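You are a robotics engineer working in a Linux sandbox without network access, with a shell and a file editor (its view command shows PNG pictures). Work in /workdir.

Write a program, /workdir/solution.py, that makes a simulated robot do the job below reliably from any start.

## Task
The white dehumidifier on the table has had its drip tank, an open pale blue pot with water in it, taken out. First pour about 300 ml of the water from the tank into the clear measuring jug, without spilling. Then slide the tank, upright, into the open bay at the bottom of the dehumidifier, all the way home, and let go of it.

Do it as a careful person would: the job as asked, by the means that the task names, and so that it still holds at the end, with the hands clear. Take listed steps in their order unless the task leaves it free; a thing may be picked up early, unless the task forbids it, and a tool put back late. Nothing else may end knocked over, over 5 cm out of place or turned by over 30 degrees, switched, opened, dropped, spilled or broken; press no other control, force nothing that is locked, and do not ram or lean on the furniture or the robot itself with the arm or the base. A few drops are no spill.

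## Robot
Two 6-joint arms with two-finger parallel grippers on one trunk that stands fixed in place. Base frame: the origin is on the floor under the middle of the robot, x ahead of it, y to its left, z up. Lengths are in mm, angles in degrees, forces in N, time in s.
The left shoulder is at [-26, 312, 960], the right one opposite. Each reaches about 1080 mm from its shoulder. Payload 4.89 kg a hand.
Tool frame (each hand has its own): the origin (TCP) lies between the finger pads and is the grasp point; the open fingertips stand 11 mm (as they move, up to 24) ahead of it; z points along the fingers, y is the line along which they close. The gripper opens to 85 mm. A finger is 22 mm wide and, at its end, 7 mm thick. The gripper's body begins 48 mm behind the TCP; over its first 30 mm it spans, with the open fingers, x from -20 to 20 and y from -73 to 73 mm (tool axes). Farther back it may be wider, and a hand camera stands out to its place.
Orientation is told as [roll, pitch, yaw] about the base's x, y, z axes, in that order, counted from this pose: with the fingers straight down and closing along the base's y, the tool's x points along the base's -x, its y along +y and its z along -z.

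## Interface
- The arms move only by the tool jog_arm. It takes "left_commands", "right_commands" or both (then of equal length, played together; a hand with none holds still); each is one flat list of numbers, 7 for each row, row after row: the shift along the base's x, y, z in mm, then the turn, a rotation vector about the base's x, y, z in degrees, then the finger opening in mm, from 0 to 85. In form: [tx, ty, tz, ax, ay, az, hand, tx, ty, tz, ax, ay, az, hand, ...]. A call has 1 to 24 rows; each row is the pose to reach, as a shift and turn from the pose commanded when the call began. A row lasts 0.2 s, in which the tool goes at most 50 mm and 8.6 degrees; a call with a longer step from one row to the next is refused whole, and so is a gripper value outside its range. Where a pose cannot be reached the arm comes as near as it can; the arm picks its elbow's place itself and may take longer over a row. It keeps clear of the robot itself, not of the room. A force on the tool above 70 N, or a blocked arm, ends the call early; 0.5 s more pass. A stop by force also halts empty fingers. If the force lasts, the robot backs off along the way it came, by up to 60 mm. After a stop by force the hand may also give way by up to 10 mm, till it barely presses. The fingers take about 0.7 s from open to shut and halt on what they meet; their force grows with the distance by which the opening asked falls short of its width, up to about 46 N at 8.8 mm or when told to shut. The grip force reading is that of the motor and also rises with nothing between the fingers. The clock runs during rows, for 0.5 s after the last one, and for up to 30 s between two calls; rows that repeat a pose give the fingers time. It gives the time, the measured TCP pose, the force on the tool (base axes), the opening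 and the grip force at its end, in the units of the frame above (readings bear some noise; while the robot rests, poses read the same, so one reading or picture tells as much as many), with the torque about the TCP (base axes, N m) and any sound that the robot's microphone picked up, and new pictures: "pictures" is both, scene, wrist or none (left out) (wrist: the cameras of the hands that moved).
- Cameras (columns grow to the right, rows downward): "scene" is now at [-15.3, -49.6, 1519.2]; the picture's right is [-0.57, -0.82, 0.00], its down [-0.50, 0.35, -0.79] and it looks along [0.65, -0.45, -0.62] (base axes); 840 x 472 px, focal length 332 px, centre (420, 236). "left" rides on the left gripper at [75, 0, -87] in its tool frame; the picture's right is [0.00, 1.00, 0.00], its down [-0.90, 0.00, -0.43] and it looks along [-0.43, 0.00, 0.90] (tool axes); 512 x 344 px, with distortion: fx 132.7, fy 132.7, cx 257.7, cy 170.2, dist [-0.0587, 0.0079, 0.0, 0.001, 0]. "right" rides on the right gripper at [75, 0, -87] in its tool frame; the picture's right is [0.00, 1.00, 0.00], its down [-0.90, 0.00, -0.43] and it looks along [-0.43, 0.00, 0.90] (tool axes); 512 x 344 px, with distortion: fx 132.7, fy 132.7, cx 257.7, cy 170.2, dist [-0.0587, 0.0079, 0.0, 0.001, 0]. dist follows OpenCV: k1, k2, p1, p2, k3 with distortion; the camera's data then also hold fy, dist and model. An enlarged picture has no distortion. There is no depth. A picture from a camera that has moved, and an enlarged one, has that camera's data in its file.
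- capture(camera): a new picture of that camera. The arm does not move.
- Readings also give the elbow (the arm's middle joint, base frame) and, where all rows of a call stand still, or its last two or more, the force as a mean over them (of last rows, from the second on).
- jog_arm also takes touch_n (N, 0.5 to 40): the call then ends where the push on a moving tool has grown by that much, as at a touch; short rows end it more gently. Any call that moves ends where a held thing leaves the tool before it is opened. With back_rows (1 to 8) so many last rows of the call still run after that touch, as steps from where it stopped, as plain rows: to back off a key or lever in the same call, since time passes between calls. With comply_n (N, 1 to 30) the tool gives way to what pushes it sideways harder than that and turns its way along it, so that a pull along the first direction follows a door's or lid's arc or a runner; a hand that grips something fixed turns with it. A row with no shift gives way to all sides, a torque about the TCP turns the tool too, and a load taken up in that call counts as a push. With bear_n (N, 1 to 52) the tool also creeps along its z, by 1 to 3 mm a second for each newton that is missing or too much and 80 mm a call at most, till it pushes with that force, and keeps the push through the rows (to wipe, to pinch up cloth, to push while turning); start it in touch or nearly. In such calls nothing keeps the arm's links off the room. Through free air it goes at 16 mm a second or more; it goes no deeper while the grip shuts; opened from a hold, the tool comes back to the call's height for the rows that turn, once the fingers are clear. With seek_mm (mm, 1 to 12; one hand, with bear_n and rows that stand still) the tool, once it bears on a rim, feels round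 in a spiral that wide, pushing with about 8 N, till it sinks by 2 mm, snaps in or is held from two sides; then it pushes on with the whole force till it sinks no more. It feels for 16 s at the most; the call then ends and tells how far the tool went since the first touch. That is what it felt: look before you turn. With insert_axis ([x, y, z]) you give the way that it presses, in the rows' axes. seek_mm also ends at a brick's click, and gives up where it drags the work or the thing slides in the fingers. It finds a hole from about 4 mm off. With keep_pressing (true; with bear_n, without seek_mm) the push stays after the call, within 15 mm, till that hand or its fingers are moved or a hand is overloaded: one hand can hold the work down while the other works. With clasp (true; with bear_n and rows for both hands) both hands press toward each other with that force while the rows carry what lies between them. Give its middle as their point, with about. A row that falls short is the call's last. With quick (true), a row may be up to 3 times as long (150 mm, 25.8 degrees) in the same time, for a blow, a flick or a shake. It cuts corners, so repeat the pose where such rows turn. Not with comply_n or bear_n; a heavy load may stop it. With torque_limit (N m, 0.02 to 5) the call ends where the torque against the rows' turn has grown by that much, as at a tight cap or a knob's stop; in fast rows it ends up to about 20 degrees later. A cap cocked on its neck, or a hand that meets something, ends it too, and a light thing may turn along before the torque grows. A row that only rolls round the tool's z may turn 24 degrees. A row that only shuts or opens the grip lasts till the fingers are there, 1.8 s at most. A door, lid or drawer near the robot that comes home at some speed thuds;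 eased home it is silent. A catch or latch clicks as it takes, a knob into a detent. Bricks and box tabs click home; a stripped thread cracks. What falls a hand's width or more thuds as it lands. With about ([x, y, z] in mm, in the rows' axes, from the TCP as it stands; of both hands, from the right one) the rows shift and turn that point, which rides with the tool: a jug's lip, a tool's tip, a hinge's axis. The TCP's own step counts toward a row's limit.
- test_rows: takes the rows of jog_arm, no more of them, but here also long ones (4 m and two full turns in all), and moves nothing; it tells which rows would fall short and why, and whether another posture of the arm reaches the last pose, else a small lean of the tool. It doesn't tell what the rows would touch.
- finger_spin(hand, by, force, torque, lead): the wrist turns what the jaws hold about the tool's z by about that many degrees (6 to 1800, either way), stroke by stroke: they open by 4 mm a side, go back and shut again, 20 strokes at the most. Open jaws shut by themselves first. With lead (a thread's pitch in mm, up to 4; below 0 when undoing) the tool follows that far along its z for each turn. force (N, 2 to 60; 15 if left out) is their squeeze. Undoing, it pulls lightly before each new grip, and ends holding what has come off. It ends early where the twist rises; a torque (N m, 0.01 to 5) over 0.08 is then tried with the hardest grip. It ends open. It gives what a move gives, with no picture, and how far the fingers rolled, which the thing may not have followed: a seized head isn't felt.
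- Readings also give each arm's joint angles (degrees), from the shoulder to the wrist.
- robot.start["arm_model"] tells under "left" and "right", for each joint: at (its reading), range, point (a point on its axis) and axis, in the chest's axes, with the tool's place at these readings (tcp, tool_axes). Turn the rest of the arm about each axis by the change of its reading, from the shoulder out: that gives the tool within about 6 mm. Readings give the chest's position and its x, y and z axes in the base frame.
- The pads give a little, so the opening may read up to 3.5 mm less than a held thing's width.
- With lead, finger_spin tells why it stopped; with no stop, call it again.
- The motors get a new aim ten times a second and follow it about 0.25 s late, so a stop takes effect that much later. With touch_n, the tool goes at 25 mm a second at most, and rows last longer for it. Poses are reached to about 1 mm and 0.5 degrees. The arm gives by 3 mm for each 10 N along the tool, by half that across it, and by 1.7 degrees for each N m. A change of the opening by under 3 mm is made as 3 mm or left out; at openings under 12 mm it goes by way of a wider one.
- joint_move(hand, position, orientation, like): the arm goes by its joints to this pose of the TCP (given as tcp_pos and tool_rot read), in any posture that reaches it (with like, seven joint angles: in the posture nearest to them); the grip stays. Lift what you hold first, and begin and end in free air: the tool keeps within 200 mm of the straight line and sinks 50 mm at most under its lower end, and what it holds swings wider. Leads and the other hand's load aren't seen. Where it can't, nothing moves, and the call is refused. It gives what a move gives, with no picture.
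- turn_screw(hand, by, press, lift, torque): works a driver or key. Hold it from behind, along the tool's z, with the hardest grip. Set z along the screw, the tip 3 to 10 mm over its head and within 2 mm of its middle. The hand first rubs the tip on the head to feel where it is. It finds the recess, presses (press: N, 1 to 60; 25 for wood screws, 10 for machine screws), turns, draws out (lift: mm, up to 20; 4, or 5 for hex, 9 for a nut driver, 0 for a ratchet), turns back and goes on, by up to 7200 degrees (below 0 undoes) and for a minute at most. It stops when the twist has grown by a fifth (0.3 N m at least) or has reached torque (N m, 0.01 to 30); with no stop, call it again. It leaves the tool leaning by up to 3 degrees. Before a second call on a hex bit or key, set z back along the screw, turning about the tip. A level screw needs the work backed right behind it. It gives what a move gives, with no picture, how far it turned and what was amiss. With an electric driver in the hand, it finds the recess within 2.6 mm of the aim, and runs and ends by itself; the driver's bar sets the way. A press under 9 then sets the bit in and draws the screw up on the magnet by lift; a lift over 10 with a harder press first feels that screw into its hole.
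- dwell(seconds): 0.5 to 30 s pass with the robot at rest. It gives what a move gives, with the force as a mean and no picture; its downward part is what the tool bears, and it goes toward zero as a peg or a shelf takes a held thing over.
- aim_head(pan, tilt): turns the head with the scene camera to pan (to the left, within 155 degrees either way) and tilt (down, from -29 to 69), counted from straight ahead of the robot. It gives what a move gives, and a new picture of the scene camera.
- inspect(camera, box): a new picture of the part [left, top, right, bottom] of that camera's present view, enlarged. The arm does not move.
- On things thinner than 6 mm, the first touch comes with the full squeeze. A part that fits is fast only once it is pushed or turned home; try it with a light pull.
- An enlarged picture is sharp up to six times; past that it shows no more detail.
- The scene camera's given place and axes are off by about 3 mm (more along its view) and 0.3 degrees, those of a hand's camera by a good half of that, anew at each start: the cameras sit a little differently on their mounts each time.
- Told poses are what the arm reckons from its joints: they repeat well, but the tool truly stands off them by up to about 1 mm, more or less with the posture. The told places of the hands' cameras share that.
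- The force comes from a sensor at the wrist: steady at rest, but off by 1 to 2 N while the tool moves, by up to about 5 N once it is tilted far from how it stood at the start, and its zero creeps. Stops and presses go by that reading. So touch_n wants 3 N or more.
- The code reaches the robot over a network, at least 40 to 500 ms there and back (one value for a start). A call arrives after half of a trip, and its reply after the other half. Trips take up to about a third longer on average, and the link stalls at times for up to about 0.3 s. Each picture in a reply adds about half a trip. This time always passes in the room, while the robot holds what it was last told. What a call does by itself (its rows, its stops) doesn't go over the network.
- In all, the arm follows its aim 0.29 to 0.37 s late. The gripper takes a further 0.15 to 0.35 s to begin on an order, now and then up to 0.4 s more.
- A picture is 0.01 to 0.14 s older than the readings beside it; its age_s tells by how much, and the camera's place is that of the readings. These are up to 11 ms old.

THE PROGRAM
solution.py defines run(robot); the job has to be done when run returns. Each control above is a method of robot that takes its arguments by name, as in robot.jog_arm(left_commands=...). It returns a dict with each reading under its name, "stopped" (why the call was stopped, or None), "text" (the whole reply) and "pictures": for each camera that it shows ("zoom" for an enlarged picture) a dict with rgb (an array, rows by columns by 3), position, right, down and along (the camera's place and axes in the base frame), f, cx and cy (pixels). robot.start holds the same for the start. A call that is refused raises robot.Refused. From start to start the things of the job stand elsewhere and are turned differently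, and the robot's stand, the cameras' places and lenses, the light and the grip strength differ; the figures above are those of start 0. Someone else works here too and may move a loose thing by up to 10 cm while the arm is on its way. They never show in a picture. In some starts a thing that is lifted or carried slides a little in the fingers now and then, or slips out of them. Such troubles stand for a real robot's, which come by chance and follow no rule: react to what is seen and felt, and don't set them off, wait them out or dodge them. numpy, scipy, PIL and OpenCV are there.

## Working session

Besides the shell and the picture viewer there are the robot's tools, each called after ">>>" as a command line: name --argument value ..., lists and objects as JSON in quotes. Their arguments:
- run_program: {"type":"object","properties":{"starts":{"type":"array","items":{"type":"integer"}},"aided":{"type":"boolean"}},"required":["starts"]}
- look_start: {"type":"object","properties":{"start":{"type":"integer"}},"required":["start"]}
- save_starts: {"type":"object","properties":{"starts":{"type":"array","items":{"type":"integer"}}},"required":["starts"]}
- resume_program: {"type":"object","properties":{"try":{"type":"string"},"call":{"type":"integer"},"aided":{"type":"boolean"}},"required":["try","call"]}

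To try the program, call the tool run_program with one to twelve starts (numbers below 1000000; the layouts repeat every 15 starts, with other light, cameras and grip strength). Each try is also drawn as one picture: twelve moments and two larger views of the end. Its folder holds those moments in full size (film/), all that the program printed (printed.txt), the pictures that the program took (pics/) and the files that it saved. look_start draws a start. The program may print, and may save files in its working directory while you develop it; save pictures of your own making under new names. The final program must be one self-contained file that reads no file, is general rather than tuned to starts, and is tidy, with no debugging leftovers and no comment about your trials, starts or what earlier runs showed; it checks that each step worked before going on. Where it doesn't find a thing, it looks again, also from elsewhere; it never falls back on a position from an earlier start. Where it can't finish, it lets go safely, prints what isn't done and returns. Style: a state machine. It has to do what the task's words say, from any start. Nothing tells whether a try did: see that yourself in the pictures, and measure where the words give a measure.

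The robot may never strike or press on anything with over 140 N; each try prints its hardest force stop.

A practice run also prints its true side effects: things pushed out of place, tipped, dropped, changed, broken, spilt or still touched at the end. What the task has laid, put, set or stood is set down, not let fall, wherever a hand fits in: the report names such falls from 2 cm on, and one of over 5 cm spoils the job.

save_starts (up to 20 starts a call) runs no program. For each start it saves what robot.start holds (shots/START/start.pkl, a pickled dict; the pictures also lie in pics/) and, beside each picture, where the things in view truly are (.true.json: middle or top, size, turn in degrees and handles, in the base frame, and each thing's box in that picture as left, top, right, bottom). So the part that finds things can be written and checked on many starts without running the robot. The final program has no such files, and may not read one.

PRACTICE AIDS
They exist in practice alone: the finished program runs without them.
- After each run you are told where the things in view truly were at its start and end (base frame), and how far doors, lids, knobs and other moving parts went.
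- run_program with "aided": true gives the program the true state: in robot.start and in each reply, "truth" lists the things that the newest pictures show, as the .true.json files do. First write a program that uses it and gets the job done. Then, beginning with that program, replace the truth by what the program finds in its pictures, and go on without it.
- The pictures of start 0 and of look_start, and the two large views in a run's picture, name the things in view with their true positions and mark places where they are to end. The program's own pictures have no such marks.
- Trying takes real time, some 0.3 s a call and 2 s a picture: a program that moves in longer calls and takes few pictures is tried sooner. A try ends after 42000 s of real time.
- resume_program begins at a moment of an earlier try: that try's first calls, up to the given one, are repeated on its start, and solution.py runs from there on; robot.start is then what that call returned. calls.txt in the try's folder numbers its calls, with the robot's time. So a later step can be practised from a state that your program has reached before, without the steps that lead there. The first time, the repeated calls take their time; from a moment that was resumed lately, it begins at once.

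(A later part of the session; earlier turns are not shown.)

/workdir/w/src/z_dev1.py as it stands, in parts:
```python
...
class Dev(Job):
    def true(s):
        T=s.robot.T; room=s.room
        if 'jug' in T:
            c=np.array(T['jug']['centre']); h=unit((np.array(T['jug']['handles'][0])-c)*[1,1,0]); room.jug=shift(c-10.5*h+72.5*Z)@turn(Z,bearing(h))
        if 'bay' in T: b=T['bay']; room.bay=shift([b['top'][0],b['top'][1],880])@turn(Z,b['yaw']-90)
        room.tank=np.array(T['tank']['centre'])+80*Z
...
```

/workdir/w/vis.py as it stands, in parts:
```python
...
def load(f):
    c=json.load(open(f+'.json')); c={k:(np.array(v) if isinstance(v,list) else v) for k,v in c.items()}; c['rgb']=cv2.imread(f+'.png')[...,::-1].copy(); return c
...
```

```bash
cd /workdir && cat w/src/z_dev2.py w/fake2.py w/wd.py w/v1.py w/ed.py; ls runs | tail -30; ls data
```

```text
import pickle,time
np.set_printoptions(precision=1,suppress=True,linewidth=200)
KEYS={'dehumidifier tank':'tank','measuring jug':'jug'}
class Spy:
    def __init__(s,robot):
        s.r=robot; s.start=robot.start; s.Refused=robot.Refused; s.T={}; s.n=0; s.job=None; s.tag=''; s.data=[]; s.log=[]; s.rel=None; s.weighed=None; s.take(robot.start,'start')
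    def take(s,r,name):
        s.time=r.get('time',getattr(s,'time',0)); s.text=r.get('text','')
        new={KEYS.get(t['name'],'bay' if t['name'].endswith('bay') else t['name']):t for t in r.get('truth',[])}
        held=s.job and s.job.hold is not None
        for k in ('tank','jug'):
            if k in new and k in s.T:
                d=np.array(new[k]['centre'])-s.T[k]['centre']
                if length(d)>6 and not(k=='tank' and (held or s.tag=='push')): print(f'!! c{s.n} {s.tag} t={s.time} {k} moved',d,'tilt',new[k]['tilt'])
        s.T.update({k:v for k,v in new.items() if k in('tank','jug','bay')})
        if held and 'tank' in new:
            a=s.job.arm; 'time' in r and a.read(r); P=a.pose@np.linalg.inv(s.job.pinch); rel=(np.array(new['tank']['centre'])-place(P))@P[:3,:3]+80*Z
            if s.rel is None or length(rel-s.rel)>4: s.log.append(' '.join(map(str,(f'~~ c{s.n} {s.tag} t={s.time}',rel,'tilt',new['tank']['tilt'],round(float(tilt_of(P))),'op',a.opening)))); s.rel=rel
        elif not held: s.rel=None
        extra={k:v for k,v in r.items() if not k.startswith(('left_','right_','chest','head','truth','pictures','text','time','stopped','arm_model')) and 'allow a turn' not in k and k not in('taken','stops so far') and 'of its own' not in k}
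        if extra or (r.get('stopped') and 'as much as was asked' not in r['stopped']): print(f'.. c{s.n} {s.tag} t={s.time}',extra,(r.get('stopped') or '')[:90])
        for cam,p in (r.get('pictures') or {}).items():
            q=dict(p); q['rgb']=cv2.imencode('.png',np.asarray(p['rgb']))[1]; j=s.job
            s.data.append(dict(tag=s.tag,cam=cam,n=s.n,pic=q,truth=dict(s.T),hold=j.pinch if j and j.hold is not None else None,arm=j and j.arm and j.arm.name,joints=j and {a.name:(a.joints,a.opening,a.pose) for a in j.arms},room=j and (j.room.tank,j.room.jug,j.room.bay),poured=j and j.poured,weighed=s.weighed))
    def __getattr__(s,name):
        def call(**kw):
            t0=time.time(); r=getattr(s.r,name)(**kw); s.n+=1; s.log.append(f"{s.n} {s.tag} {name} t={r.get('time')} real={time.time()-t0:.1f} {r.get('stopped') and r['stopped'][:50]} {s.job.arm and r.get(s.job.arm.name+'_force')}"); s.take(r,name); return r
        return call
FITS=[]; QUIET=('survey','find_bay','find_jug','push','find_tank','put_down','regrip','pick')+(('pour',) if 0 else ())
def logged(name):
    f=globals()[name]
    def g(*a,**k):
        r=f(*a,**k); FITS.append((name,r)); return r
    globals()[name]=g
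for n in 'fit_held fit_water'.split(): logged(n)
def qlog(name):
    f=globals()[name]; depth=[0]
    def g(*a,**k):
        DEPTH[0]+=1
        try: r=f(*a,**k)
        finally: DEPTH[0]-=1
        if not DEPTH[0]: FITS.append((name,[q for _,q in r[:2]] if name=='spot_jug' else r[1]))
        return r
    globals()[name]=g
DEPTH=[0]
for n in 'spot_tank fit_tank pick_out_tank spot_case fit_case spot_jug'.split(): qlog(n)
class Dev(Job):
    def __init__(s,robot):
        Job.__init__(s,robot)
        for name in 'survey find_bay find_jug find_tank pick measure pour enter_bay push put_down regrip give_up'.split(): setattr(s,name,s.traced(name))
    def traced(s,name):
        f=getattr(s,name)
        def g():
            s.robot.tag=name; FITS.clear()
            try: return f()
            except Trouble as t:
                if 'fell short' in str(t): print(s.arm.joints,s.arm.load)
                raise
            finally:
                if DRY and name=='pour': s.poured=0
                s.report(name)
        g.__name__=name; return g
    def report(s,name):
        T=s.robot.T; room=s.room; out=[f'c{s.robot.n} t{s.robot.time:.0f} {name}']+[f"{n.split('_')[0][0]}{n.split('_')[-1][0]}"+'/'.join(f'{v:.2f}'.rstrip('0').lstrip('0') for v in np.ravel(r)) for n,r in FITS]
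        if 'bay' in T: b=T['bay']; B=shift([b['top'][0],b['top'][1],880])@turn(Z,b['yaw']-90)
        if name=='find_bay' and 'bay' in T and room.bay is not None: out+=['err',(place(room.bay)-place(B))@B[:3,:3],round(wrap(bearing(room.bay[:3,0])-bearing(B[:3,0])),1)]
        if name in('find_jug',) and 'jug' in T and room.jug is not None:
            c=np.array(T['jug']['centre']); h=unit((np.array(T['jug']['handles'][0])-c)*[1,1,0]); out+=['err',room.jug-(c-13.5*h+72.5*Z)]
        if name in('find_tank','enter_bay','push','put_down') and 'tank' in T and 'bay' in T:
            c=np.array(T['tank']['centre'])+80*Z; out+=['at',(c-place(B))@B[:3,:3],'err',(room.tank-c)@B[:3,:3]]
        if name in('pick','measure'): out+=[f'w{s.water:.0f} p{s.poured:.0f} lag{s.lag:.1f}']
        if name=='pick' and s.hold is not None: out+=[f'lean{np.degrees(np.arcsin(s.hold[1,2])):.0f}']
        if name=='pour' and s.last_pour: out+=[f'tilt{s.last_pour[0]:.1f}']
        line=' '.join(map(str,out)); s.robot.log.append(line)
        if name not in QUIET: print(line)
    def tip(s,start,end,pace):
        if DRY and pace<10 or DRY and start>0: start,end=min(start,s.ready),min(end,s.ready)
        elif start==0: s.ready=end
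        Job.tip(s,start,end,pace)
    def take_stock(s,weighed,rim):
        if DRY: s.poured=300 if s.pours>2 else 0; s.last_pour=None
        else: s.robot.tag='level'; s.robot.weighed=weighed; Job.take_stock(s,weighed,rim); s.robot.tag='measure'; FITS.append(('w_d',round(weighed)))
def run(robot):
    spy=Spy(robot); job=Dev(spy); spy.job=job
    try: job.run()
    finally: pickle.dump(spy.data,open('data.pkl','wb')); open('log.txt','w').write('\n'.join(spy.log))
"""kinematic stand-in with perfect vision, to shake out planning without the simulator"""
import sys,io,contextlib
exec(open('w/wd.py').read())
for f in 'c_view d_find e_job'.split(): exec(compile(open(f'w/src/{f}.py').read(),f,'exec'))
class Fake:
    class Refused(Exception): pass
    def __init__(s,i,seed):
        R,tank,s.jug,s.B=layout(i); s.start=R.start; s.arms={n:Arm(R,n) for n in('left','right')}; s.t=0; s.held=None; rnd=s.rnd=np.random.default_rng(seed*100+i)
        s.water=rnd.uniform(390,590); s.injug=0
        if seed:
            for _ in range(99):
                a,b=[p+heading(rnd.uniform(0,360))*rnd.uniform(0,100) for p in (tank,s.jug)]
                l=(a-place(s.B))@s.B[:3,:3]; m=(b-place(s.B))@s.B[:3,:3]
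                if length((a-b)[:2])>200 and l[0]>185 and m[1]>-240 and l[1]>-200: tank,s.jug=a,b; break
        s.tank=shift(tank); s.first=place(s.tank).copy(); s.slide=0; s.slips=seed and rnd.random()<.5; s.carried=0
    def reply(s):
        r={'time':round(s.t,1),'stopped':None}
        for n,a in s.arms.items():
            r[n+'_tcp_pos']=list(place(a.pose)); r[n+'_tool_rot']=list(Rotation.from_matrix(a.pose[:3,:3]@np.diag([-1.,1,-1])).as_euler('xyz',degrees=True))
            r[n+'_joint angles']=list(np.insert(a.inverse(a.pose)[0],2,0)); r[n+'_opening']=a.opening; r[n+'_force']=[0,0,-(1.2+s.water*.00981)*(s.held is not None and not s.borne())]
        return r
    def borne(s):
        l=(place(s.tank)-place(s.B))@s.B[:3,:3]; return tilt_of(s.tank)<5 and l[2]<(189 if l[0]<85 else 159)
    def flow(s,dt):
        e=max(0,s.water-np.interp(tilt_of(s.tank)-1.5,TILTS,KEPT)); d=e-e/(1+.0034*dt*e); s.water-=d; s.injug+=d; s.t+=dt
    def jog_arm(s,pictures=None,touch_n=None,**kw):
        (k,v),=kw.items(); a=s.arms[k.split('_')[0]]; v=np.reshape(v,(-1,7)); assert len(v)<=24; p0=a.pose.copy(); stop=None
        for row in v:
            P=shift(place(p0)+row[:3]); P[:3,:3]=Rotation.from_rotvec(row[3:6],degrees=True).as_matrix()@p0[:3,:3]
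            assert length(place(P)-place(a.pose))<50 and angle_between(P,a.pose)<8.6
            if a.inverse(P)[1]<-6: print('LIMIT',a.inverse(P)); break
            a.pose=P
            if row[6]==0 and s.held is None: s.held=np.linalg.inv(P)@s.tank; s.slide=0
            if row[6]>0 and s.held is not None: s.held=None; s.tank=shift([*place(s.tank)[:2],1070 if ((place(s.tank)-place(s.B))@s.B[:3,:3])[0]<85 else 1040])
            a.opening=3 if row[6]==0 else row[6]
            if s.held is not None:
                if s.slips and s.rnd.random()<.002: d=s.rnd.uniform(3,30); s.held=s.held@shift(-d*Z); s.slide+=d
                s.tank=P@s.held; s.carried+=.2
            s.flow(.2)
            m=(place(P)-place(s.B))@s.B[:3,:3]
            if touch_n and s.held is not None and s.borne(): stop='touch'; break
            if touch_n and a.opening==85 and m[0]<52: s.tank=s.B@shift([-14,0,190]); stop='touch'; break
        s.flow(.8); r=s.reply(); r['stopped']=stop; return r
    def dwell(s,seconds): s.flow(seconds); return s.reply()
class Camera:
    def __init__(s,robot,arm): s.arm=arm
    def wide(s): s.eye=apply(s.arm.pose,CAMERA[None])[0]; return s
    def close(s,*a): return s.wide()
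spot_tank=fit_tank=pick_out_tank=lambda *a:(place(F.tank).copy(),.7)
spot_case=fit_case=lambda *a:(F.B.copy(),.7)
spot_jug=lambda *a:[(F.jug.copy(),.6)]
fit_water=lambda *a:(F.injug,.6)
fit_held=lambda *a:F.slide
class J(Job):
    def pick(s):
        try: return Job.pick(s)
        finally: s.hold is not None and print(f'lean{np.degrees(np.arcsin(s.hold[1,2])):.0f}')
    def pour(s):
        t=F.t; r=Job.pour(s); s.pours==1 and print(f'aside{s.aim[1]+180:.0f}'); return r
if __name__=='__main__':
  for seed in map(int,sys.argv[1].split(',')):
    for i in map(int,sys.argv[2:] or range(15)):
        F=Fake(i,seed); o=io.StringIO(); t0=time.time()
        with contextlib.redirect_stdout(o): J(F).run()
        print(seed,i,f't{F.t:.0f} held{F.carried:.0f} cpu{time.time()-t0:.0f} jug{F.injug:.0f}',' '.join(l[:60] for l in o.getvalue().split('\n') if 'jug holds' not in l).replace('The tank is home in the bay.','OK')[:330],flush=True)
import json,pickle,time,glob
for f in 'a_base b_plan'.split(): exec(compile(open(f'w/src/{f}.py').read(),f,'exec'))
np.set_printoptions(precision=1,suppress=True,linewidth=200)
def layout(i):
    class R: start=pickle.load(open(f'shots/{i}/start.pkl','rb'))
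    T={}
    for c in ('scene','left','right'):
        for t in json.load(open(f'shots/{i}/pics/000_{c}.true.json'))['things']: T[{'dehumidifier tank':'tank','measuring jug':'jug','dehumidifier bay':'bay'}.get(t['name'],t['name'])]=t
    if 'bay' in T: b=T['bay']; B=shift([b['top'][0],b['top'][1],880])@turn(Z,b['yaw']-90)
    else: Q=turn(Z,-45); B=shift(-Q[:3,:3]@np.array([865,-900,-880.]))@Q
    c=np.array(T['jug']['centre']); h=unit((np.array(T['jug']['handles'][0])-c)*[1,1,0])
    return R,np.array(T['tank']['centre'])+80*Z,c-13.5*h+72.5*Z,B
def world(i):
    R,tank,jug,B=layout(i); arms=[Arm(R,'left'),Arm(R,'right')]; room=Room(arms); room.bay,room.tank,room.jug=B,tank,jug
    for a in arms: a.joints=np.array([-40,-22,65,75,90,0.]); a.pose=a.forward(a.joints)[0]
    return room,min(arms,key=lambda a:length(a.pan-room.tank))
exec(open('w/ds.py').read().split("if __name__")[0])
for f in 'a_base b_plan c_view d_find'.split(): exec(compile(open(f'w/src/{f}.py').read(),f,'exec'))
_V=View
class View(_V):
    def __init__(s,p): _V.__init__(s,p); s.rgb=np.asarray(p['rgb'])
def truths(e):
    T=e['truth']; out={}
    if 'jug' in T:
        c=np.array(T['jug']['centre']); h=unit((np.array(T['jug']['handles'][0])-c)*[1,1,0]); out['jug']=shift(c-13.5*h+72.5*Z)@turn(Z,bearing(h))
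    if 'bay' in T: b=T['bay']; out['bay']=shift([b['top'][0],b['top'][1],880])@turn(Z,b['yaw']-90)
    if 'tank' in T: out['tank']=np.array(T['tank']['centre'])+80*Z
    return out
def plane(view,pose,ra,rb,s=1.):
    a,b=np.meshgrid(np.arange(ra[0],ra[1],s),np.arange(rb[1],rb[0],-s))
    uv=view.project(apply(pose,vectors(a,b,0).reshape(-1,3))).reshape(a.shape+(2,)).astype(np.float32)
    return cv2.remap(view.rgb,uv[...,0],uv[...,1],cv2.INTER_CUBIC)
def draw(im,view,pts,col=(255,0,0),s=1):
    for p in view.project(np.reshape(pts,(-1,3))):
        x,y=np.round((p+.5)*s-.5).astype(int) if np.abs(p).max()<1e5 else (-1,-1)
        if 0<=x<im.shape[1] and 0<=y<im.shape[0]: im[y,x]=col
def sub(f,*pairs):
    f='/workdir/w/src/'+f; s=open(f).read()
    for a,b in pairs:
        assert s.count(a)>=1,(f,a)
        s=s.replace(a,b)
    open(f,'w').write(s)
def cut(f,start,end,new):
    f='/workdir/w/src/'+f; s=open(f).read(); a=s.index(start); b=s.index(end,a) if end else len(s)
    open(f,'w').write(s[:a]+new+s[b:])
020_start131
020_start133
021_start106
021_start107
021_start120
021_start121
021_start124
021_start126
021_start127
021_start129
021_start131
021_start132
021_start133
021_start6
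022_start106
022_start107
022_start120
022_start121
022_start124
022_start126
022_start127
022_start131
022_start134
022_start6
023_start124
023_start126
023_start127
023_start135
023_start146
023_start148
017_0.pkl
018_1.pkl
018_11.pkl
018_13.pkl
018_14.pkl
018_2.pkl
018_3.pkl
018_4.pkl
018_5.pkl
018_6.pkl
018_7.pkl
018_8.pkl
018_9.pkl
019_100.pkl
019_101.pkl
019_102.pkl
019_103.pkl
019_104.pkl
019_105.pkl
019_106.pkl
019_107.pkl
019_108.pkl
019_109.pkl
019_110.pkl
019_4.pkl
020_120.pkl
020_121.pkl
020_122.pkl
020_123.pkl
020_124.pkl
020_125.pkl
020_126.pkl
020_127.pkl
020_128.pkl
020_129.pkl
020_131.pkl
020_133.pkl
021_106.pkl
021_107.pkl
021_120.pkl
021_121.pkl
021_124.pkl
021_126.pkl
021_127.pkl
021_129.pkl
021_131.pkl
021_132.pkl
021_133.pkl
021_6.pkl
022_106.pkl
022_107.pkl
022_120.pkl
022_121.pkl
022_124.pkl
022_126.pkl
022_127.pkl
022_131.pkl
022_134.pkl
022_6.pkl
023_124.pkl
023_126.pkl
023_127.pkl
023_135.pkl
023_146.pkl
023_148.pkl
```

```bash
cd /workdir && for s in 124 146 126 135 127; do echo == $s; grep -E '^(~~|c[0-9])' runs/023_start$s/log.txt | grep -vE ' (survey|find_bay|find_jug) ' | cut -c1-130; done
```

```text
== 124
c19 t30 find_tank pt.72 at [251.7  69.3 160. ] err [1.  0.4 1. ]
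~~ c27 pick t=46.4 [-1.  -0.4 -1. ] tilt 0 0 op 40.4
c34 t58 pick ft.72 fh1.13 fh.74 w387 p0 lag0.0 lean-0
~~ c35 measure t=68.7 [  8.9  -5.9 -62.5] tilt 7 0 op 4.0
c41 t79 measure sj.39/.39 fh70.66 w387 p0 lag0.0
~~ c43 regrip t=82.7 [ 23.8  -4.5 -71.4] tilt 16 0 op 4.4
~~ c44 regrip t=88.6 [  66.9   -0.5 -139.6] tilt 0 0 op 0.0
c44 t89 regrip
c47 t92 regrip
c49 t94 find_tank pt.7 at [299.1  20.5 160. ] err [0.6 1.4 1. ]
~~ c57 pick t=109.5 [ 0.7 -0.5 -0.5] tilt 0 0 op 40.0
~~ c61 pick t=114.8 [  7.6  -2.7 -71. ] tilt 0 1 op 0.0
c61 t115 pick ft.73 fh.68 w387 p0 lag0.0 lean-0
c64 t118 put_down at [295.6  14.1 160. ] err [4.7 7.3 1. ]
c76 t136 find_tank pt.73 at [295.6  14.1 160. ] err [1.5 1.1 1.6]
~~ c84 pick t=152.4 [ 0.1 -0.7 -1.3] tilt 0 0 op 40.0
c91 t164 pick ft.72 fh-0.12 fh.99 w411 p0 lag0.0 lean-0
~~ c92 measure t=173.9 [ -2.5   5.5 -71.7] tilt 0 0 op 0.0
c92 t174 measure w411 p0 lag0.0
c95 t177 regrip
c97 t180 find_tank pt.73 at [356.4  -0.  160. ] err [1.  0.6 1.6]
~~ c105 pick t=195.0 [-0.8 -0.1 -1.3] tilt 0 0 op 40.0
c112 t206 pick ft.74 fh.82 fh1.07 w438 p0 lag0.0 lean-0
c119 t226 measure sj.38/.38 fh1.13 w438 p0 lag0.0
~~ c120 pour t=234.7 [ 0.9 -3.1 -3.5] tilt 0 0 op 2.8
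c132 t274 pour fh3.25 fh4.01 tilt75.1
~~ c133 measure t=280.2 [ 1.  -3.4 -8.1] tilt 1 0 op 2.8
~~ c134 measure t=283.7 [  1.   -3.4 -14.4] tilt 1 0 op 2.8
c141 t293 measure sj.33/.33 fw173.17/.47 wd147. fh14.21 w264 p173 lag2.2
c153 t338 pour fh12.48 fh17.52 tilt79.3
~~ c155 measure t=346.9 [ -0.2  -2.8 -24.4] tilt 2 0 op 2.8
c162 t356 measure sj.33/.33 fw273.38/.41 wd255. fh25.3 w164 p273 lag2.0
~~ c165 regrip t=364.1 [ -0.7  -2.6 -29.8] tilt 2 0 op 2.8
c172 t379 regrip
c174 t381 find_tank pt.71 at [354.3  -0.7 160. ] err [0.4 0.5 1.6]
~~ c179 pick t=389.1 [ 0.7 -0.6 -1.7] tilt 0 0 op 40.0
c182 t392 pick ft.64 fh.47 w164 p273 lag2.0 lean-0
c190 t410 measure sj.35/.35 fw272.38/.49 wd273. fh.66 w165 p272 lag2.0
c202 t455 pour fh.89 fh1.64 tilt79.8
~~ c203 measure t=461.8 [ 0.6  4.  -2.1] tilt 0 0 op 4.4
c210 t475 measure sj.29/.29 fw297.6/.53 wd266. w140 p298 lag1.7
c217 t495 put_down at [357.1   2.1 160. ] err [-3.4 -3.8  1.6]
c223 t502 find_tank pt.71 at [357.1   2.1 160. ] err [ 0.6 -0.5  1.2]
~~ c228 pick t=513.0 [ 0.   1.3 -1.2] tilt 0 0 op 40.0
c231 t517 pick ft.73 fh-1.16 w140 p298 lag1.7 lean28
c241 t545 enter_bay fh-2.1 at [ 65.1  -1.4 190. ] err [0.9 0.  1.2]
c245 t560 push at [-14.1   0.  190. ] err [ 3.  -1.4  1.2]
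c247 t562 find_tank pt.65 at [-14.1   0.  190. ] err [ 2.2 -1.   1.2]
== 146
c19 t36 find_tank pt.64 at [355.  34. 160.] err [1.4 1.5 4.5]
~~ c27 pick t=56.3 [-2.2 -3.2 -5.6] tilt 0 0 op 40.5
c34 t69 pick ft.73 fh6.34 fh7.29 w466 p0 lag0.0 lean0
c41 t86 measure sj.49/.49 fh7.01 w466 p0 lag0.0
~~ c42 pour t=95.2 [  1.3  -4.6 -17.7] tilt 1 0 op 2.9
~~ c43 pour t=100.6 [ -0.6  -4.3 -25.4] tilt 1 0 op 2.9
~~ c52 pour t=138.4 [ -1.3  -4.4 -34.4] tilt 1 0 op 2.9
c53 t138 pour fh25.55 fh35.85 tilt73.9
c53 t138 measure w241 p225 lag0.0
c55 t143 put_down at [ 878. -224.  229.] err [-520.4  260.5  -64.5]
c57 t146 put_down at [ 879. -224.  230.] err [-521.4  260.5  -65.5]
c59 t150 put_down at [ 879. -224.  230.] err [-521.4  260.5  -65.5]
c61 t154 put_down at [ 879. -224.  230.] err [-521.4  260.5  -65.5]
c63 t157 put_down at [ 879. -224.  230.] err [-521.4  260.5  -65.5]
c65 t161 put_down at [ 879. -224.  230.] err [-521.4  260.5  -65.5]
c67 t164 put_down at [ 879. -224.  230.] err [-521.4  260.5  -65.5]
c69 t168 put_down at [ 879. -224.  230.] err [-521.4  260.5  -65.5]
c71 t172 put_down at [ 879. -224.  230.] err [-521.4  260.5  -65.5]
c73 t175 put_down at [ 879. -224.  230.] err [-521.4  260.5  -65.5]
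c75 t179 put_down at [ 879. -224.  230.] err [-521.4  260.5  -65.5]
c77 t182 put_down at [ 879. -224.  230.] err [-521.4  260.5  -65.5]
c79 t186 give_up
c81 t189 give_up
== 126
c19 t35 find_tank pt.64 at [240.4 -91.9 160. ] err [-1.   1.8  1.6]
~~ c27 pick t=53.9 [ 1.8 -0.8 -1.7] tilt 0 0 op 40.0
c34 t66 pick ft.6 fh4.57 fh4.74 w445 p0 lag0.0 lean0
~~ c35 measure t=78.3 [ 0.4 -1.6 -7.8] tilt 0 1 op 4.8
c41 t88 measure sj.41/.41 fh11.28 w445 p0 lag0.0
~~ c43 pour t=101.3 [ 1.8 -4.9 -9.9] tilt 0 1 op 3.1
c54 t139 pour fh13.89 fh14.19 tilt74.8
~~ c55 measure t=145.6 [  1.3  -3.1 -14.1] tilt 1 0 op 2.8
c63 t160 measure sj.49/.49 fw164.58/.62 wd157. fh17.73 w280 p165 lag2.6
~~ c64 pour t=168.2 [  1.5  -3.6 -24.4] tilt 1 0 op 2.8
~~ c66 pour t=176.1 [  0.7  -3.5 -31.7] tilt 29 29 op 2.8
~~ c67 pour t=180.1 [ -0.1  -2.8 -36.5] tilt 58 59 op 2.8
c68 t180 pour fh38.54
~~ c73 regrip t=198.7 [  0.3  -3.2 -44. ] tilt 2 0 op 2.8
c81 t219 regrip
c83 t221 find_tank pt.64 at [241.1 -95.5 160. ] err [-1.2  2.2  1.6]
~~ c88 pick t=230.8 [ 0.3 -0.5 -0.9] tilt 0 0 op 40.0
c91 t235 pick ft.62 fh5.95 w280 p165 lag2.6 lean0
~~ c92 measure t=246.6 [ 1.4 -4.  -3.4] tilt 0 0 op 3.6
c99 t257 measure sj.49/.49 fw164.92/.62 wd165. fh6.09 w280 p165 lag2.6
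~~ c100 pour t=267.1 [  0.4  -3.2 -26.2] tilt 1 0 op 2.8
~~ c101 pour t=271.0 [  0.6  -4.1 -30.3] tilt 1 0 op 2.8
c111 t308 pour fh32.72 fh33.88 tilt79.2
c120 t330 measure sj.48/.48 fw266.53/.6 wd263. fh35.42 w178 p267 lag2.6
~~ c126 regrip t=350.3 [ -0.6  -2.5 -34.2] tilt 0 1 op 40.0
c127 t353 regrip
c129 t355 find_tank pt.66 at [239.7 -99.7 160. ] err [1.9 5.1 1.6]
~~ c134 pick t=364.8 [-0.  -2.  -2.3] tilt 0 0 op 40.0
~~ c135 pick t=366.8 [ 0.4  3.2 -2. ] tilt 0 0 op 5.3
c137 t369 pick ft.64 fh4.71 w178 p267 lag2.6 lean0
c145 t389 measure sj.48/.48 fw267.22/.57 wd267. fh5.38 w178 p267 lag2.6
c157 t438 pour fh5.68 fh6.21 tilt80.0
~~ c159 measure t=448.8 [ 0.6  5.4 -9.1] tilt 0 0 op 2.8
c166 t459 measure sj.47/.47 fw289.3/.6 wd286. fh12.44 w155 p289 lag2.7
~~ c168 pour t=471.2 [  0.8   4.5 -14.7] tilt 1 0 op 2.8
~~ c169 pour t=475.6 [  1.1   4.1 -21.3] tilt 32 33 op 2.8
~~ c170 pour t=479.7 [  0.5   3.9 -28.6] tilt 64 64 op 2.8
~~ c177 pour t=506.2 [  0.4   3.9 -33.1] tilt 1 0 op 2.8
c178 t506 pour fh30.82 fh36.78 tilt80.1
c186 t527 measure sj.45/.45 fw297.79/.6 wd324. w147 p298 lag2.7
c193 t549 put_down at [237.6 -94.8 160. ] err [ 1.9 -3.5  1.6]
c199 t560 find_tank pt.65 at [237.6 -94.8 160. ] err [3.3 4.7 0.8]
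~~ c204 pick t=572.6 [ 0.3  1.5 -1.7] tilt 0 0 op 40.0
c207 t576 pick ft.73 fh1.71 w147 p298 lag2.7 lean28
~~ c217 enter_bay t=610.6 [ 0.2  5.4 -2.7] tilt 1 0 op 16.0
c220 t619 enter_bay fh5.91 at [ 65.1   5.7 190. ] err [ 3.4 -5.8  0.8]
c224 t635 push at [-14.8  -0.7 190. ] err [ 0.8 -0.6  0.8]
c226 t637 find_tank pt.68 at [-14.8  -0.7 190. ] err [-2.8 -2.3  0.8]
== 135
c19 t30 find_tank pt.67 at [198.7  65.8 160. ] err [2.2 2.1 2. ]
~~ c27 pick t=47.8 [ 1.1  0.7 -2.4] tilt 0 0 op 40.0
~~ c28 pick t=49.4 [ 0.4 -4.  -0.5] tilt 1 1 op 5.2
~~ c29 pick t=52.6 [ -0.7  -5.  -11.6] tilt 2 1 op 4.9
c34 t60 pick ft.71 fh9.9 fh10.27 w472 p0 lag0.0 lean-6
c41 t79 measure sj.43/.43 fh11.17 w472 p0 lag0.0
c53 t125 pour fh12.57 fh12.52 tilt73.6
c62 t143 measure sj.48/.48 fw172.49/.57 wd187. fh11.15 w299 p172 lag2.2
~~ c63 pour t=149.9 [  0.5  -8.4 -15.9] tilt 3 0 op 2.9
c74 t188 pour fh15.56 fh16.88 tilt77.6
~~ c77 measure t=198.9 [  0.9  -8.3 -20. ] tilt 4 0 op 2.9
c83 t206 measure sj.47/.47 fw281.97/.55 wd271. fh19.22 w190 p282 lag1.5
~~ c89 regrip t=222.8 [  1.2 -11.1 -26.6] tilt 0 0 op 40.0
c90 t225 regrip
c92 t227 find_tank pt.67 at [219.9  36.1 160. ] err [0.1 2.7 2. ]
~~ c97 pick t=236.0 [ 1.9  0.2 -3. ] tilt 0 0 op 40.0
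~~ c98 pick t=237.8 [ 1.7  4.6 -2.7] tilt 0 0 op 4.1
c100 t240 pick ft.73 fh2.12 w190 p282 lag1.5 lean0
c108 t258 measure sj.44/.44 fw281.91/.55 wd282. fh2.65 w190 p282 lag1.5
~~ c109 pour t=266.6 [ 0.8  4.1 -7.3] tilt 0 0 op 2.9
c119 t301 pour fh7.33 fh7.54 tilt77.6
c128 t319 measure sj.43/.43 fw285.15/.55 wd299. fh7.62 w187 p285 lag2.4
~~ c138 pour t=355.7 [ -0.3   2.9 -13.8] tilt 39 39 op 2.9
c140 t360 pour fh10.48 fh14.25 tilt78.5
~~ c141 measure t=366.1 [  0.8   3.5 -18.6] tilt 1 0 op 2.9
c148 t379 measure sj.41/.41 fw310.74/.53 wd292. w161 p311 lag1.4
c158 t402 put_down at [219.2  38.2 160. ] err [-1.7 -2.9  2. ]
c164 t414 find_tank pt.64 at [219.2  38.2 160. ] err [-0.7  2.6  1.3]
~~ c169 pick t=423.1 [-2.5 -1.7 -1.2] tilt 0 0 op 40.0
~~ c172 pick t=426.9 [ 1.2 -2.2  0.4] tilt 1 0 op 7.2
c172 t427 pick ft.78 fh2.33 w161 p311 lag1.4 lean28
c184 t468 enter_bay fh1.98 at [ 65.1  -1.4 190. ] err [-1.1  0.9  1.3]
c188 t482 push at [-14.8  -0.7 190. ] err [ 2.6 -0.9  1.3]
c190 t484 find_tank pt.68 at [-14.8  -0.7 190. ] err [ 0.7 -1.   1.3]
== 127
c19 t29 find_tank pt.69 at [262.3 105.4 160. ] err [ 0.2  2.2 -1.2]
~~ c27 pick t=46.0 [-0.7  1.5  1. ] tilt 0 0 op 40.0
c34 t58 pick ft.71 fh2.98 fh3.72 w503 p0 lag0.0 lean0
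~~ c35 measure t=66.1 [ 0.9  5.1 -2. ] tilt 0 1 op 3.2
c41 t75 measure sj.4/.4 fh5.86 w503 p0 lag0.0
~~ c51 pour t=115.6 [ 2.3  3.5 -5.7] tilt 36 36 op 2.9
c53 t120 pour fh5.44 fh9.07 tilt72.3
~~ c55 measure t=128.8 [  1.    5.  -11.3] tilt 1 0 op 2.9
c62 t138 measure sj.47/.47 fw185.77/.61 wd192. fh14.27 w317 p186 lag1.5
~~ c72 pour t=175.2 [  1.2   3.  -15.6] tilt 38 38 op 2.9
~~ c73 pour t=180.5 [  0.8   3.1 -19.7] tilt 1 0 op 2.9
c74 t180 pour fh15.53 fh22.93 tilt75.7
~~ c75 measure t=185.8 [  1.    3.5 -24. ] tilt 1 0 op 2.9
c83 t198 measure sj.43/.43 fw269.68/.56 wd296. fh25.33 w234 p270 lag1.6
c90 t217 regrip
c92 t220 find_tank pt.69 at [262.3 106.8 160. ] err [ 0.1  1.9 -1.2]
~~ c97 pick t=227.7 [-0.   1.6  0.8] tilt 0 0 op 40.0
~~ c99 pick t=231.1 [  6.8   0.9 -61.9] tilt 5 0 op 3.2
c100 t231 pick ft.71 fh71.7 w234 p270 lag1.6 lean0
~~ c102 regrip t=234.7 [ -1.    1.8 -55.6] tilt 0 0 op 2.9
c104 t238 regrip
c106 t240 find_tank pt.69 at [262.3 108.2 160. ] err [-1.   1.7 -1.2]
~~ c111 pick t=249.8 [0.1 1.9 0.8] tilt 0 0 op 40.0
c114 t253 pick ft.71 fh1.61 w234 p270 lag1.6 lean0
c122 t271 measure sj.46/.46 fw269.85/.58 wd270. fh3.12 w233 p270 lag1.6
~~ c125 pour t=286.1 [ 1.7  0.2 -5.1] tilt 31 31 op 2.9
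c133 t312 pour fh7.97 fh11.59 tilt76.3
~~ c135 measure t=320.2 [  0.6   1.1 -10.2] tilt 0 0 op 2.9
c141 t329 measure sj.44/.44 fw292.08/.57 wd287. w211 p292 lag1.7
~~ c145 put_down t=341.6 [  0.6   1.1 -19.1] tilt 1 0 op 2.9
c151 t351 put_down at [261.6 107.5 160. ] err [-0.1 -1.5 -1.2]
c157 t362 find_tank pt.69 at [261.6 107.5 160. ] err [-0.3  2.2 -1.5]
~~ c162 pick t=370.1 [-0.  -1.3  0.4] tilt 0 0 op 40.0
c165 t373 pick ft.76 fh1.82 w211 p292 lag1.7 lean28
~~ c166 enter_bay t=380.3 [ 0.1  9.6 -4.6] tilt 7 0 op 6.1
~~ c176 enter_bay t=406.9 [  1.1  16.5 -11.5] tilt 0 0 op 15.8
~~ c177 enter_bay t=408.2 [ 4.5 16.1  3.7] tilt 3 1 op 15.8
c179 t415 enter_bay fh9.81 at [ 56.6  14.1 190. ] err [  7.8 -15.2  -1.5]
c183 t429 push at [-14.8   0.7 190. ] err [ 1.8 -2.3 -1.5]
c185 t431 find_tank pt.67 at [-14.8   0.7 190. ] err [-0.7 -1.2 -1.5]
```

```bash
cd /workdir && ls runs/023_start124 runs/022_start127; cat runs/023_start124/printed.txt | cut -c1-220; grep -l -i 'fell\|fall\|dropp' -r runs/*/ --include=*.txt --include=*.json | head; cat runs/022_start127/printed.txt | cut -c1-200
```

```text
runs/022_start127:
calls.txt
film
film.png
log.txt
pics
printed.txt
solution.py

runs/023_start124:
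calls.txt
film
film.png
log.txt
pics
printed.txt
solution.py
c41 t79 measure sj.39/.39 fh70.66 w387 p0 lag0.0
measure: the tank has slid 70 mm in the fingers
.. c44 regrip t=88.6 {} stopped in row 16 (right hand): the held thing left the tool; the commanded pose is now th
regrip: the tank has slipped out of the fingers
.. c61 pick t=114.8 {} stopped in row 5 (right hand): the held thing left the tool; the commanded pose is now the
pick: weighing was cut short
.. c92 measure t=173.9 {} stopped in row 15 (right hand): the held thing left the tool; the commanded pose is now th
c92 t174 measure w411 p0 lag0.0
measure: the tank has slipped out of the fingers
c119 t226 measure sj.38/.38 fh1.13 w438 p0 lag0.0
c132 t274 pour fh3.25 fh4.01 tilt75.1
c141 t293 measure sj.33/.33 fw173.17/.47 wd147. fh14.21 w264 p173 lag2.2
c153 t338 pour fh12.48 fh17.52 tilt79.3
c162 t356 measure sj.33/.33 fw273.38/.41 wd255. fh25.3 w164 p273 lag2.0
measure: the tank has slid 24 mm in the fingers
c190 t410 measure sj.35/.35 fw272.38/.49 wd273. fh.66 w165 p272 lag2.0
c202 t455 pour fh.89 fh1.64 tilt79.8
c210 t475 measure sj.29/.29 fw297.6/.53 wd266. w140 p298 lag1.7
c241 t545 enter_bay fh-2.1 at [ 65.1  -1.4 190. ] err [0.9 0.  1.2]
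The jug holds about 298 ml.
The tank is home in the bay.
runs/004_start11/printed.txt
runs/018_start4/printed.txt
runs/019_start106/printed.txt
runs/020_start120/printed.txt
runs/020_start121/printed.txt
pick: the tank has slid 18 mm in the fingers
c59 t108 measure sj.4/.4 fh2.89 w506 p0 lag0.0
c78 t157 measure sj.41/.4 fh9.44 w506 p0 lag0.0
c97 t203 measure sj.42/.42 fh20.52 w506 p0 lag0.0
measure: the tank has slid 21 mm in the fingers
.. c113 pick t=236.1 {} stopped in row 6 (right hand): the held thing left the tool; the commanded pose is now the
pick: the right arm was stopped: stopped in row 6 (right hand): the held thing left the tool; the commanded pose is now the measured one
c143 t288 measure sj.4/.4 fh9.96 w506 p0 lag0.0
c161 t336 measure sj.41/.41 w206 p300 lag0.0
.. c184 enter_bay t=383.6 {} stopped in row 8 (right hand): the held thing left the tool; the commanded pose is now the
c184 t384 enter_bay at [296.3  91.2 160. ] err [-38.1  18.4  -0.6]
enter_bay: the right arm was stopped: stopped in row 8 (right hand): the held thing left the tool; the commanded pose is now the measured one
.. c202 enter_bay t=410.9 {} stopped in row 1 (right hand): the held thing left the tool; the commanded pose is now the
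c202 t411 enter_bay at [298.4 101.8 160. ] err [-3.3 -9.4 -0.4]
enter_bay: the right arm was stopped: stopped in row 1 (right hand): the held thing left the tool; the commanded pose is now the measured one
.. c218 pick t=436.4 {} stopped in row 6 (right hand): the held thing left the tool; the commanded pose is now the
pick: the right arm was stopped: stopped in row 6 (right hand): the held thing left the tool; the commanded pose is now the measured one
c247 t500 enter_bay fh3.27 at [ 64.3   2.1 190. ] err [-0.4 -0.6 -0.6]
The jug holds about 300 ml.
The tank is home in the bay.
```

```bash
cd /workdir && cat w/m1.py w/m2.py w/ds.py; python3 - <<'E'
import json
for i in (0,4):
  for t in json.load(open(f'shots/{i}/pics/000_scene.true.json'))['things']: print(i,{k:v for k,v in t.items() if k!='box'})
E
```

```text
exec(open('w/v1.py').read())
ims=[];L=[]
for k in sys.argv[1:]:
    d=dataset(k)[k]
    es=[e for e in d if e['tag'] in('find_jug','find_tank') and e['cam']!='zoom'][:3]
    bay=es[-1]['room'][2]
    a,b=np.meshgrid(np.arange(50,1050,2.5),np.arange(400,-400,-2.5)); P=apply(bay,vectors(a,b,0))
    W=[]
    for e in es:
        v=View(pic(e)); uv=v.project(P).astype(np.float32)
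        ims.append(cv2.remap(v.rgb,uv,None,cv2.INTER_LINEAR)); L.append(k+' '+e['tag'])
        W.append(cv2.remap(cv2.GaussianBlur(v.channels['warm'],(0,0),1),uv,None,cv2.INTER_LINEAR,borderValue=-1))
    ims.append(np.clip(128+400*W[0],0,255).astype(np.uint8)); L.append('')
sheet(ims,L,cols=4,w=400,h=320)
exec(open('w/v1.py').read())
ims=[];L=[]
for k,d in dataset('02[23]*').items():
    es=[e for e in d if e['tag'] in('find_jug','find_tank') and e['cam']!='zoom'][:3]
    tank,jug,bay=es[-1]['room']
    M=map_table([View(pic(e)) for e in es],bay,tank,jug).T[::-1]
    im=np.dstack([np.clip(M*2+60*(M>0),0,255).astype(np.uint8)]*3); im[M>75]=(0,200,0)
    ims.append(im); L.append(k)
    if k=='023_146': np.save('w/map.npy',M[::-1].T)
sheet(ims,L,cols=4,w=400,h=325)
import pickle,glob,cv2,numpy as np,sys,time
np.set_printoptions(precision=1,suppress=True,linewidth=200)
def dataset(pat='*'):
    out={}
    for f in sorted(glob.glob(f'data/{pat}.pkl'),key=lambda f:(f.split('_')[0],int(f.split('_')[1][:-4]))):
        d=out[f[5:-4]]=pickle.load(open(f,'rb')); last=None
        for e in d:
            if 'jug' in e['truth'] and 'measuring' not in e['truth']['jug']['name']:
                e['truth'].pop('jug')
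                if last: e['truth']['jug']=last
            last=e['truth'].get('jug',last)
    return out
def pic(e):
    p=dict(e['pic']); p['rgb']=cv2.imdecode(p['rgb'],1); return p
def sheet(ims,labels=None,cols=4,w=512,h=346,f='w/a.png'):
    out=[]
    for k,a in enumerate(ims):
        s=min(w/a.shape[1],h/a.shape[0]); a=cv2.resize(np.ascontiguousarray(a),None,fx=s,fy=s,interpolation=cv2.INTER_AREA if s<1 else cv2.INTER_CUBIC)
        if a.ndim==2: a=np.dstack([a]*3)
        b=np.zeros((h,w,3),np.uint8); b[:a.shape[0],:a.shape[1]]=a[:h,:w]
        if labels: cv2.putText(b,str(labels[k]),(5,16),0,.5,(255,255,0),2)
        out.append(b)
    while len(out)%cols: out.append(np.zeros_like(out[0]))
    cv2.imwrite(f,np.vstack([np.hstack(out[i:i+cols]) for i in range(0,len(out),cols)])[...,::-1])
if __name__=='__main__':
    D=dataset(sys.argv[3] if len(sys.argv)>3 else '*'); ims=[];L=[]
    for k,d in D.items():
        es=[e for e in d if e['tag']==sys.argv[1]]
        if len(sys.argv)>2 and sys.argv[2]!='all': i=int(sys.argv[2]); es=es[i:i+1 or None]
        for e in es: ims.append(pic(e)['rgb']); L.append(f"{k} {e['n']}")
    sheet(ims,L)
0 {'name': 'dehumidifier tank', 'centre': [977.0, -317.0, 960.0], 'size': [150.0, 146.0, 160.0], 'yaw': -38.0, 'tilt': 0, 'foot_top_z': [880.0, 1040.0]}
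0 {'name': 'measuring jug', 'centre': [490.0, -458.0, 952.0], 'size': [173.0, 120.0, 145.0], 'yaw': 89.0, 'tilt': 0, 'foot_top_z': [880.0, 1025.0], 'handles': [[491.0, -377.0, 960.0]]}
0 {'name': 'dehumidifier bay', 'top': [1071.0, -130.0, 910.0], 'size': [300.0, 170.0], 'yaw': -45.0}
4 {'name': 'dehumidifier tank', 'centre': [801.0, -499.0, 960.0], 'size': [150.0, 146.0, 160.0], 'yaw': 172.0, 'tilt': 0, 'foot_top_z': [880.0, 1040.0]}
4 {'name': 'measuring jug', 'centre': [260.0, -650.0, 952.0], 'size': [173.0, 120.0, 145.0], 'yaw': -116.0, 'tilt': 0, 'foot_top_z': [880.0, 1025.0], 'handles': [[225.0, -722.0, 960.0]]}
4 {'name': 'dehumidifier bay', 'top': [930.0, -272.0, 910.0], 'size': [300.0, 170.0], 'yaw': -45.0}
```

View /workdir/runs/023_start146/film.png

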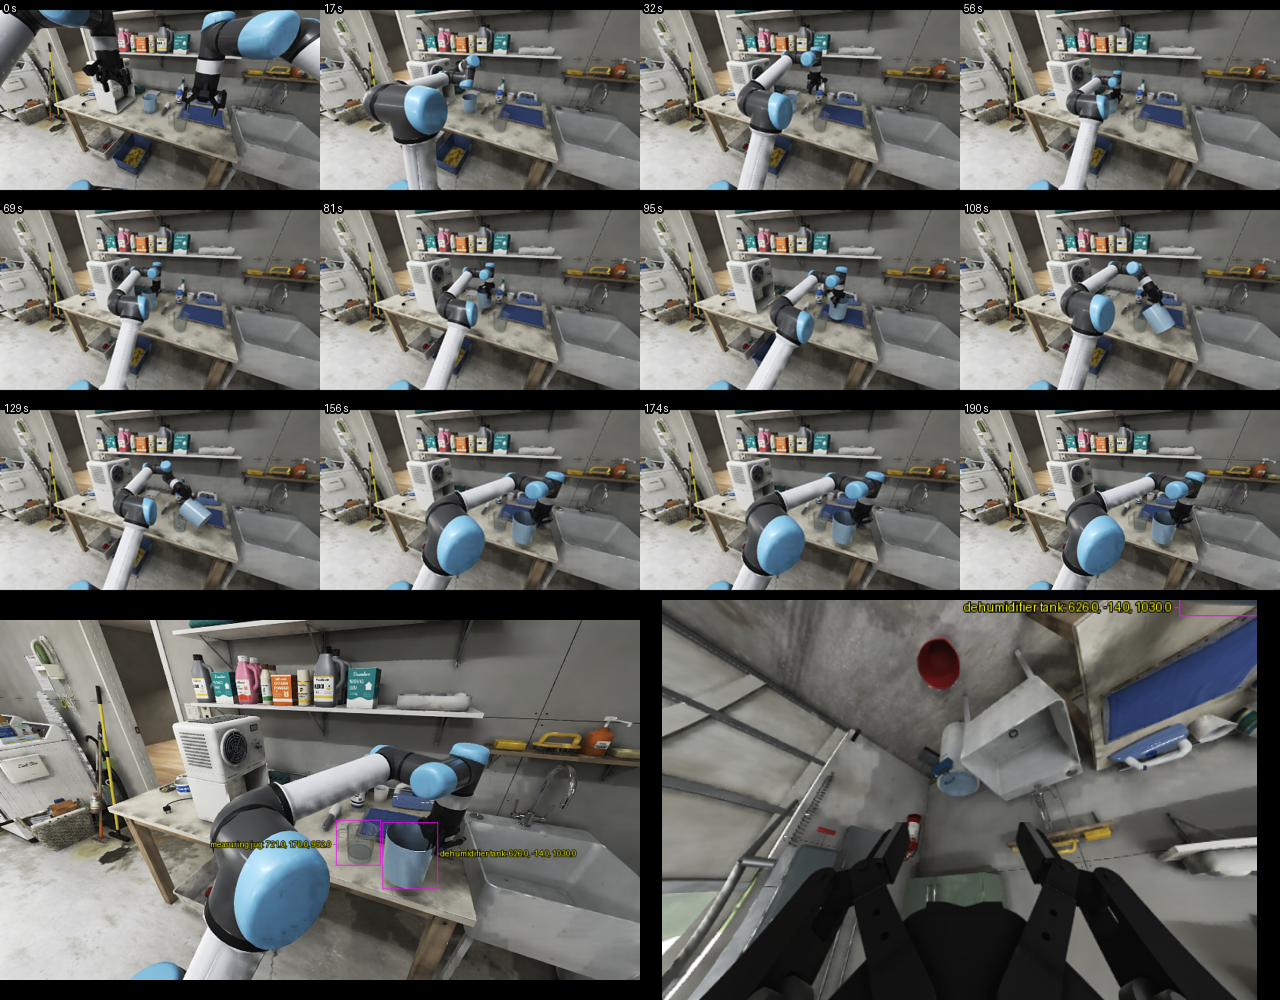

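```bash
cd /workdir && python3 w/m1.py 023_146 023_124 023_126 023_135
```

```text
(no output)
```

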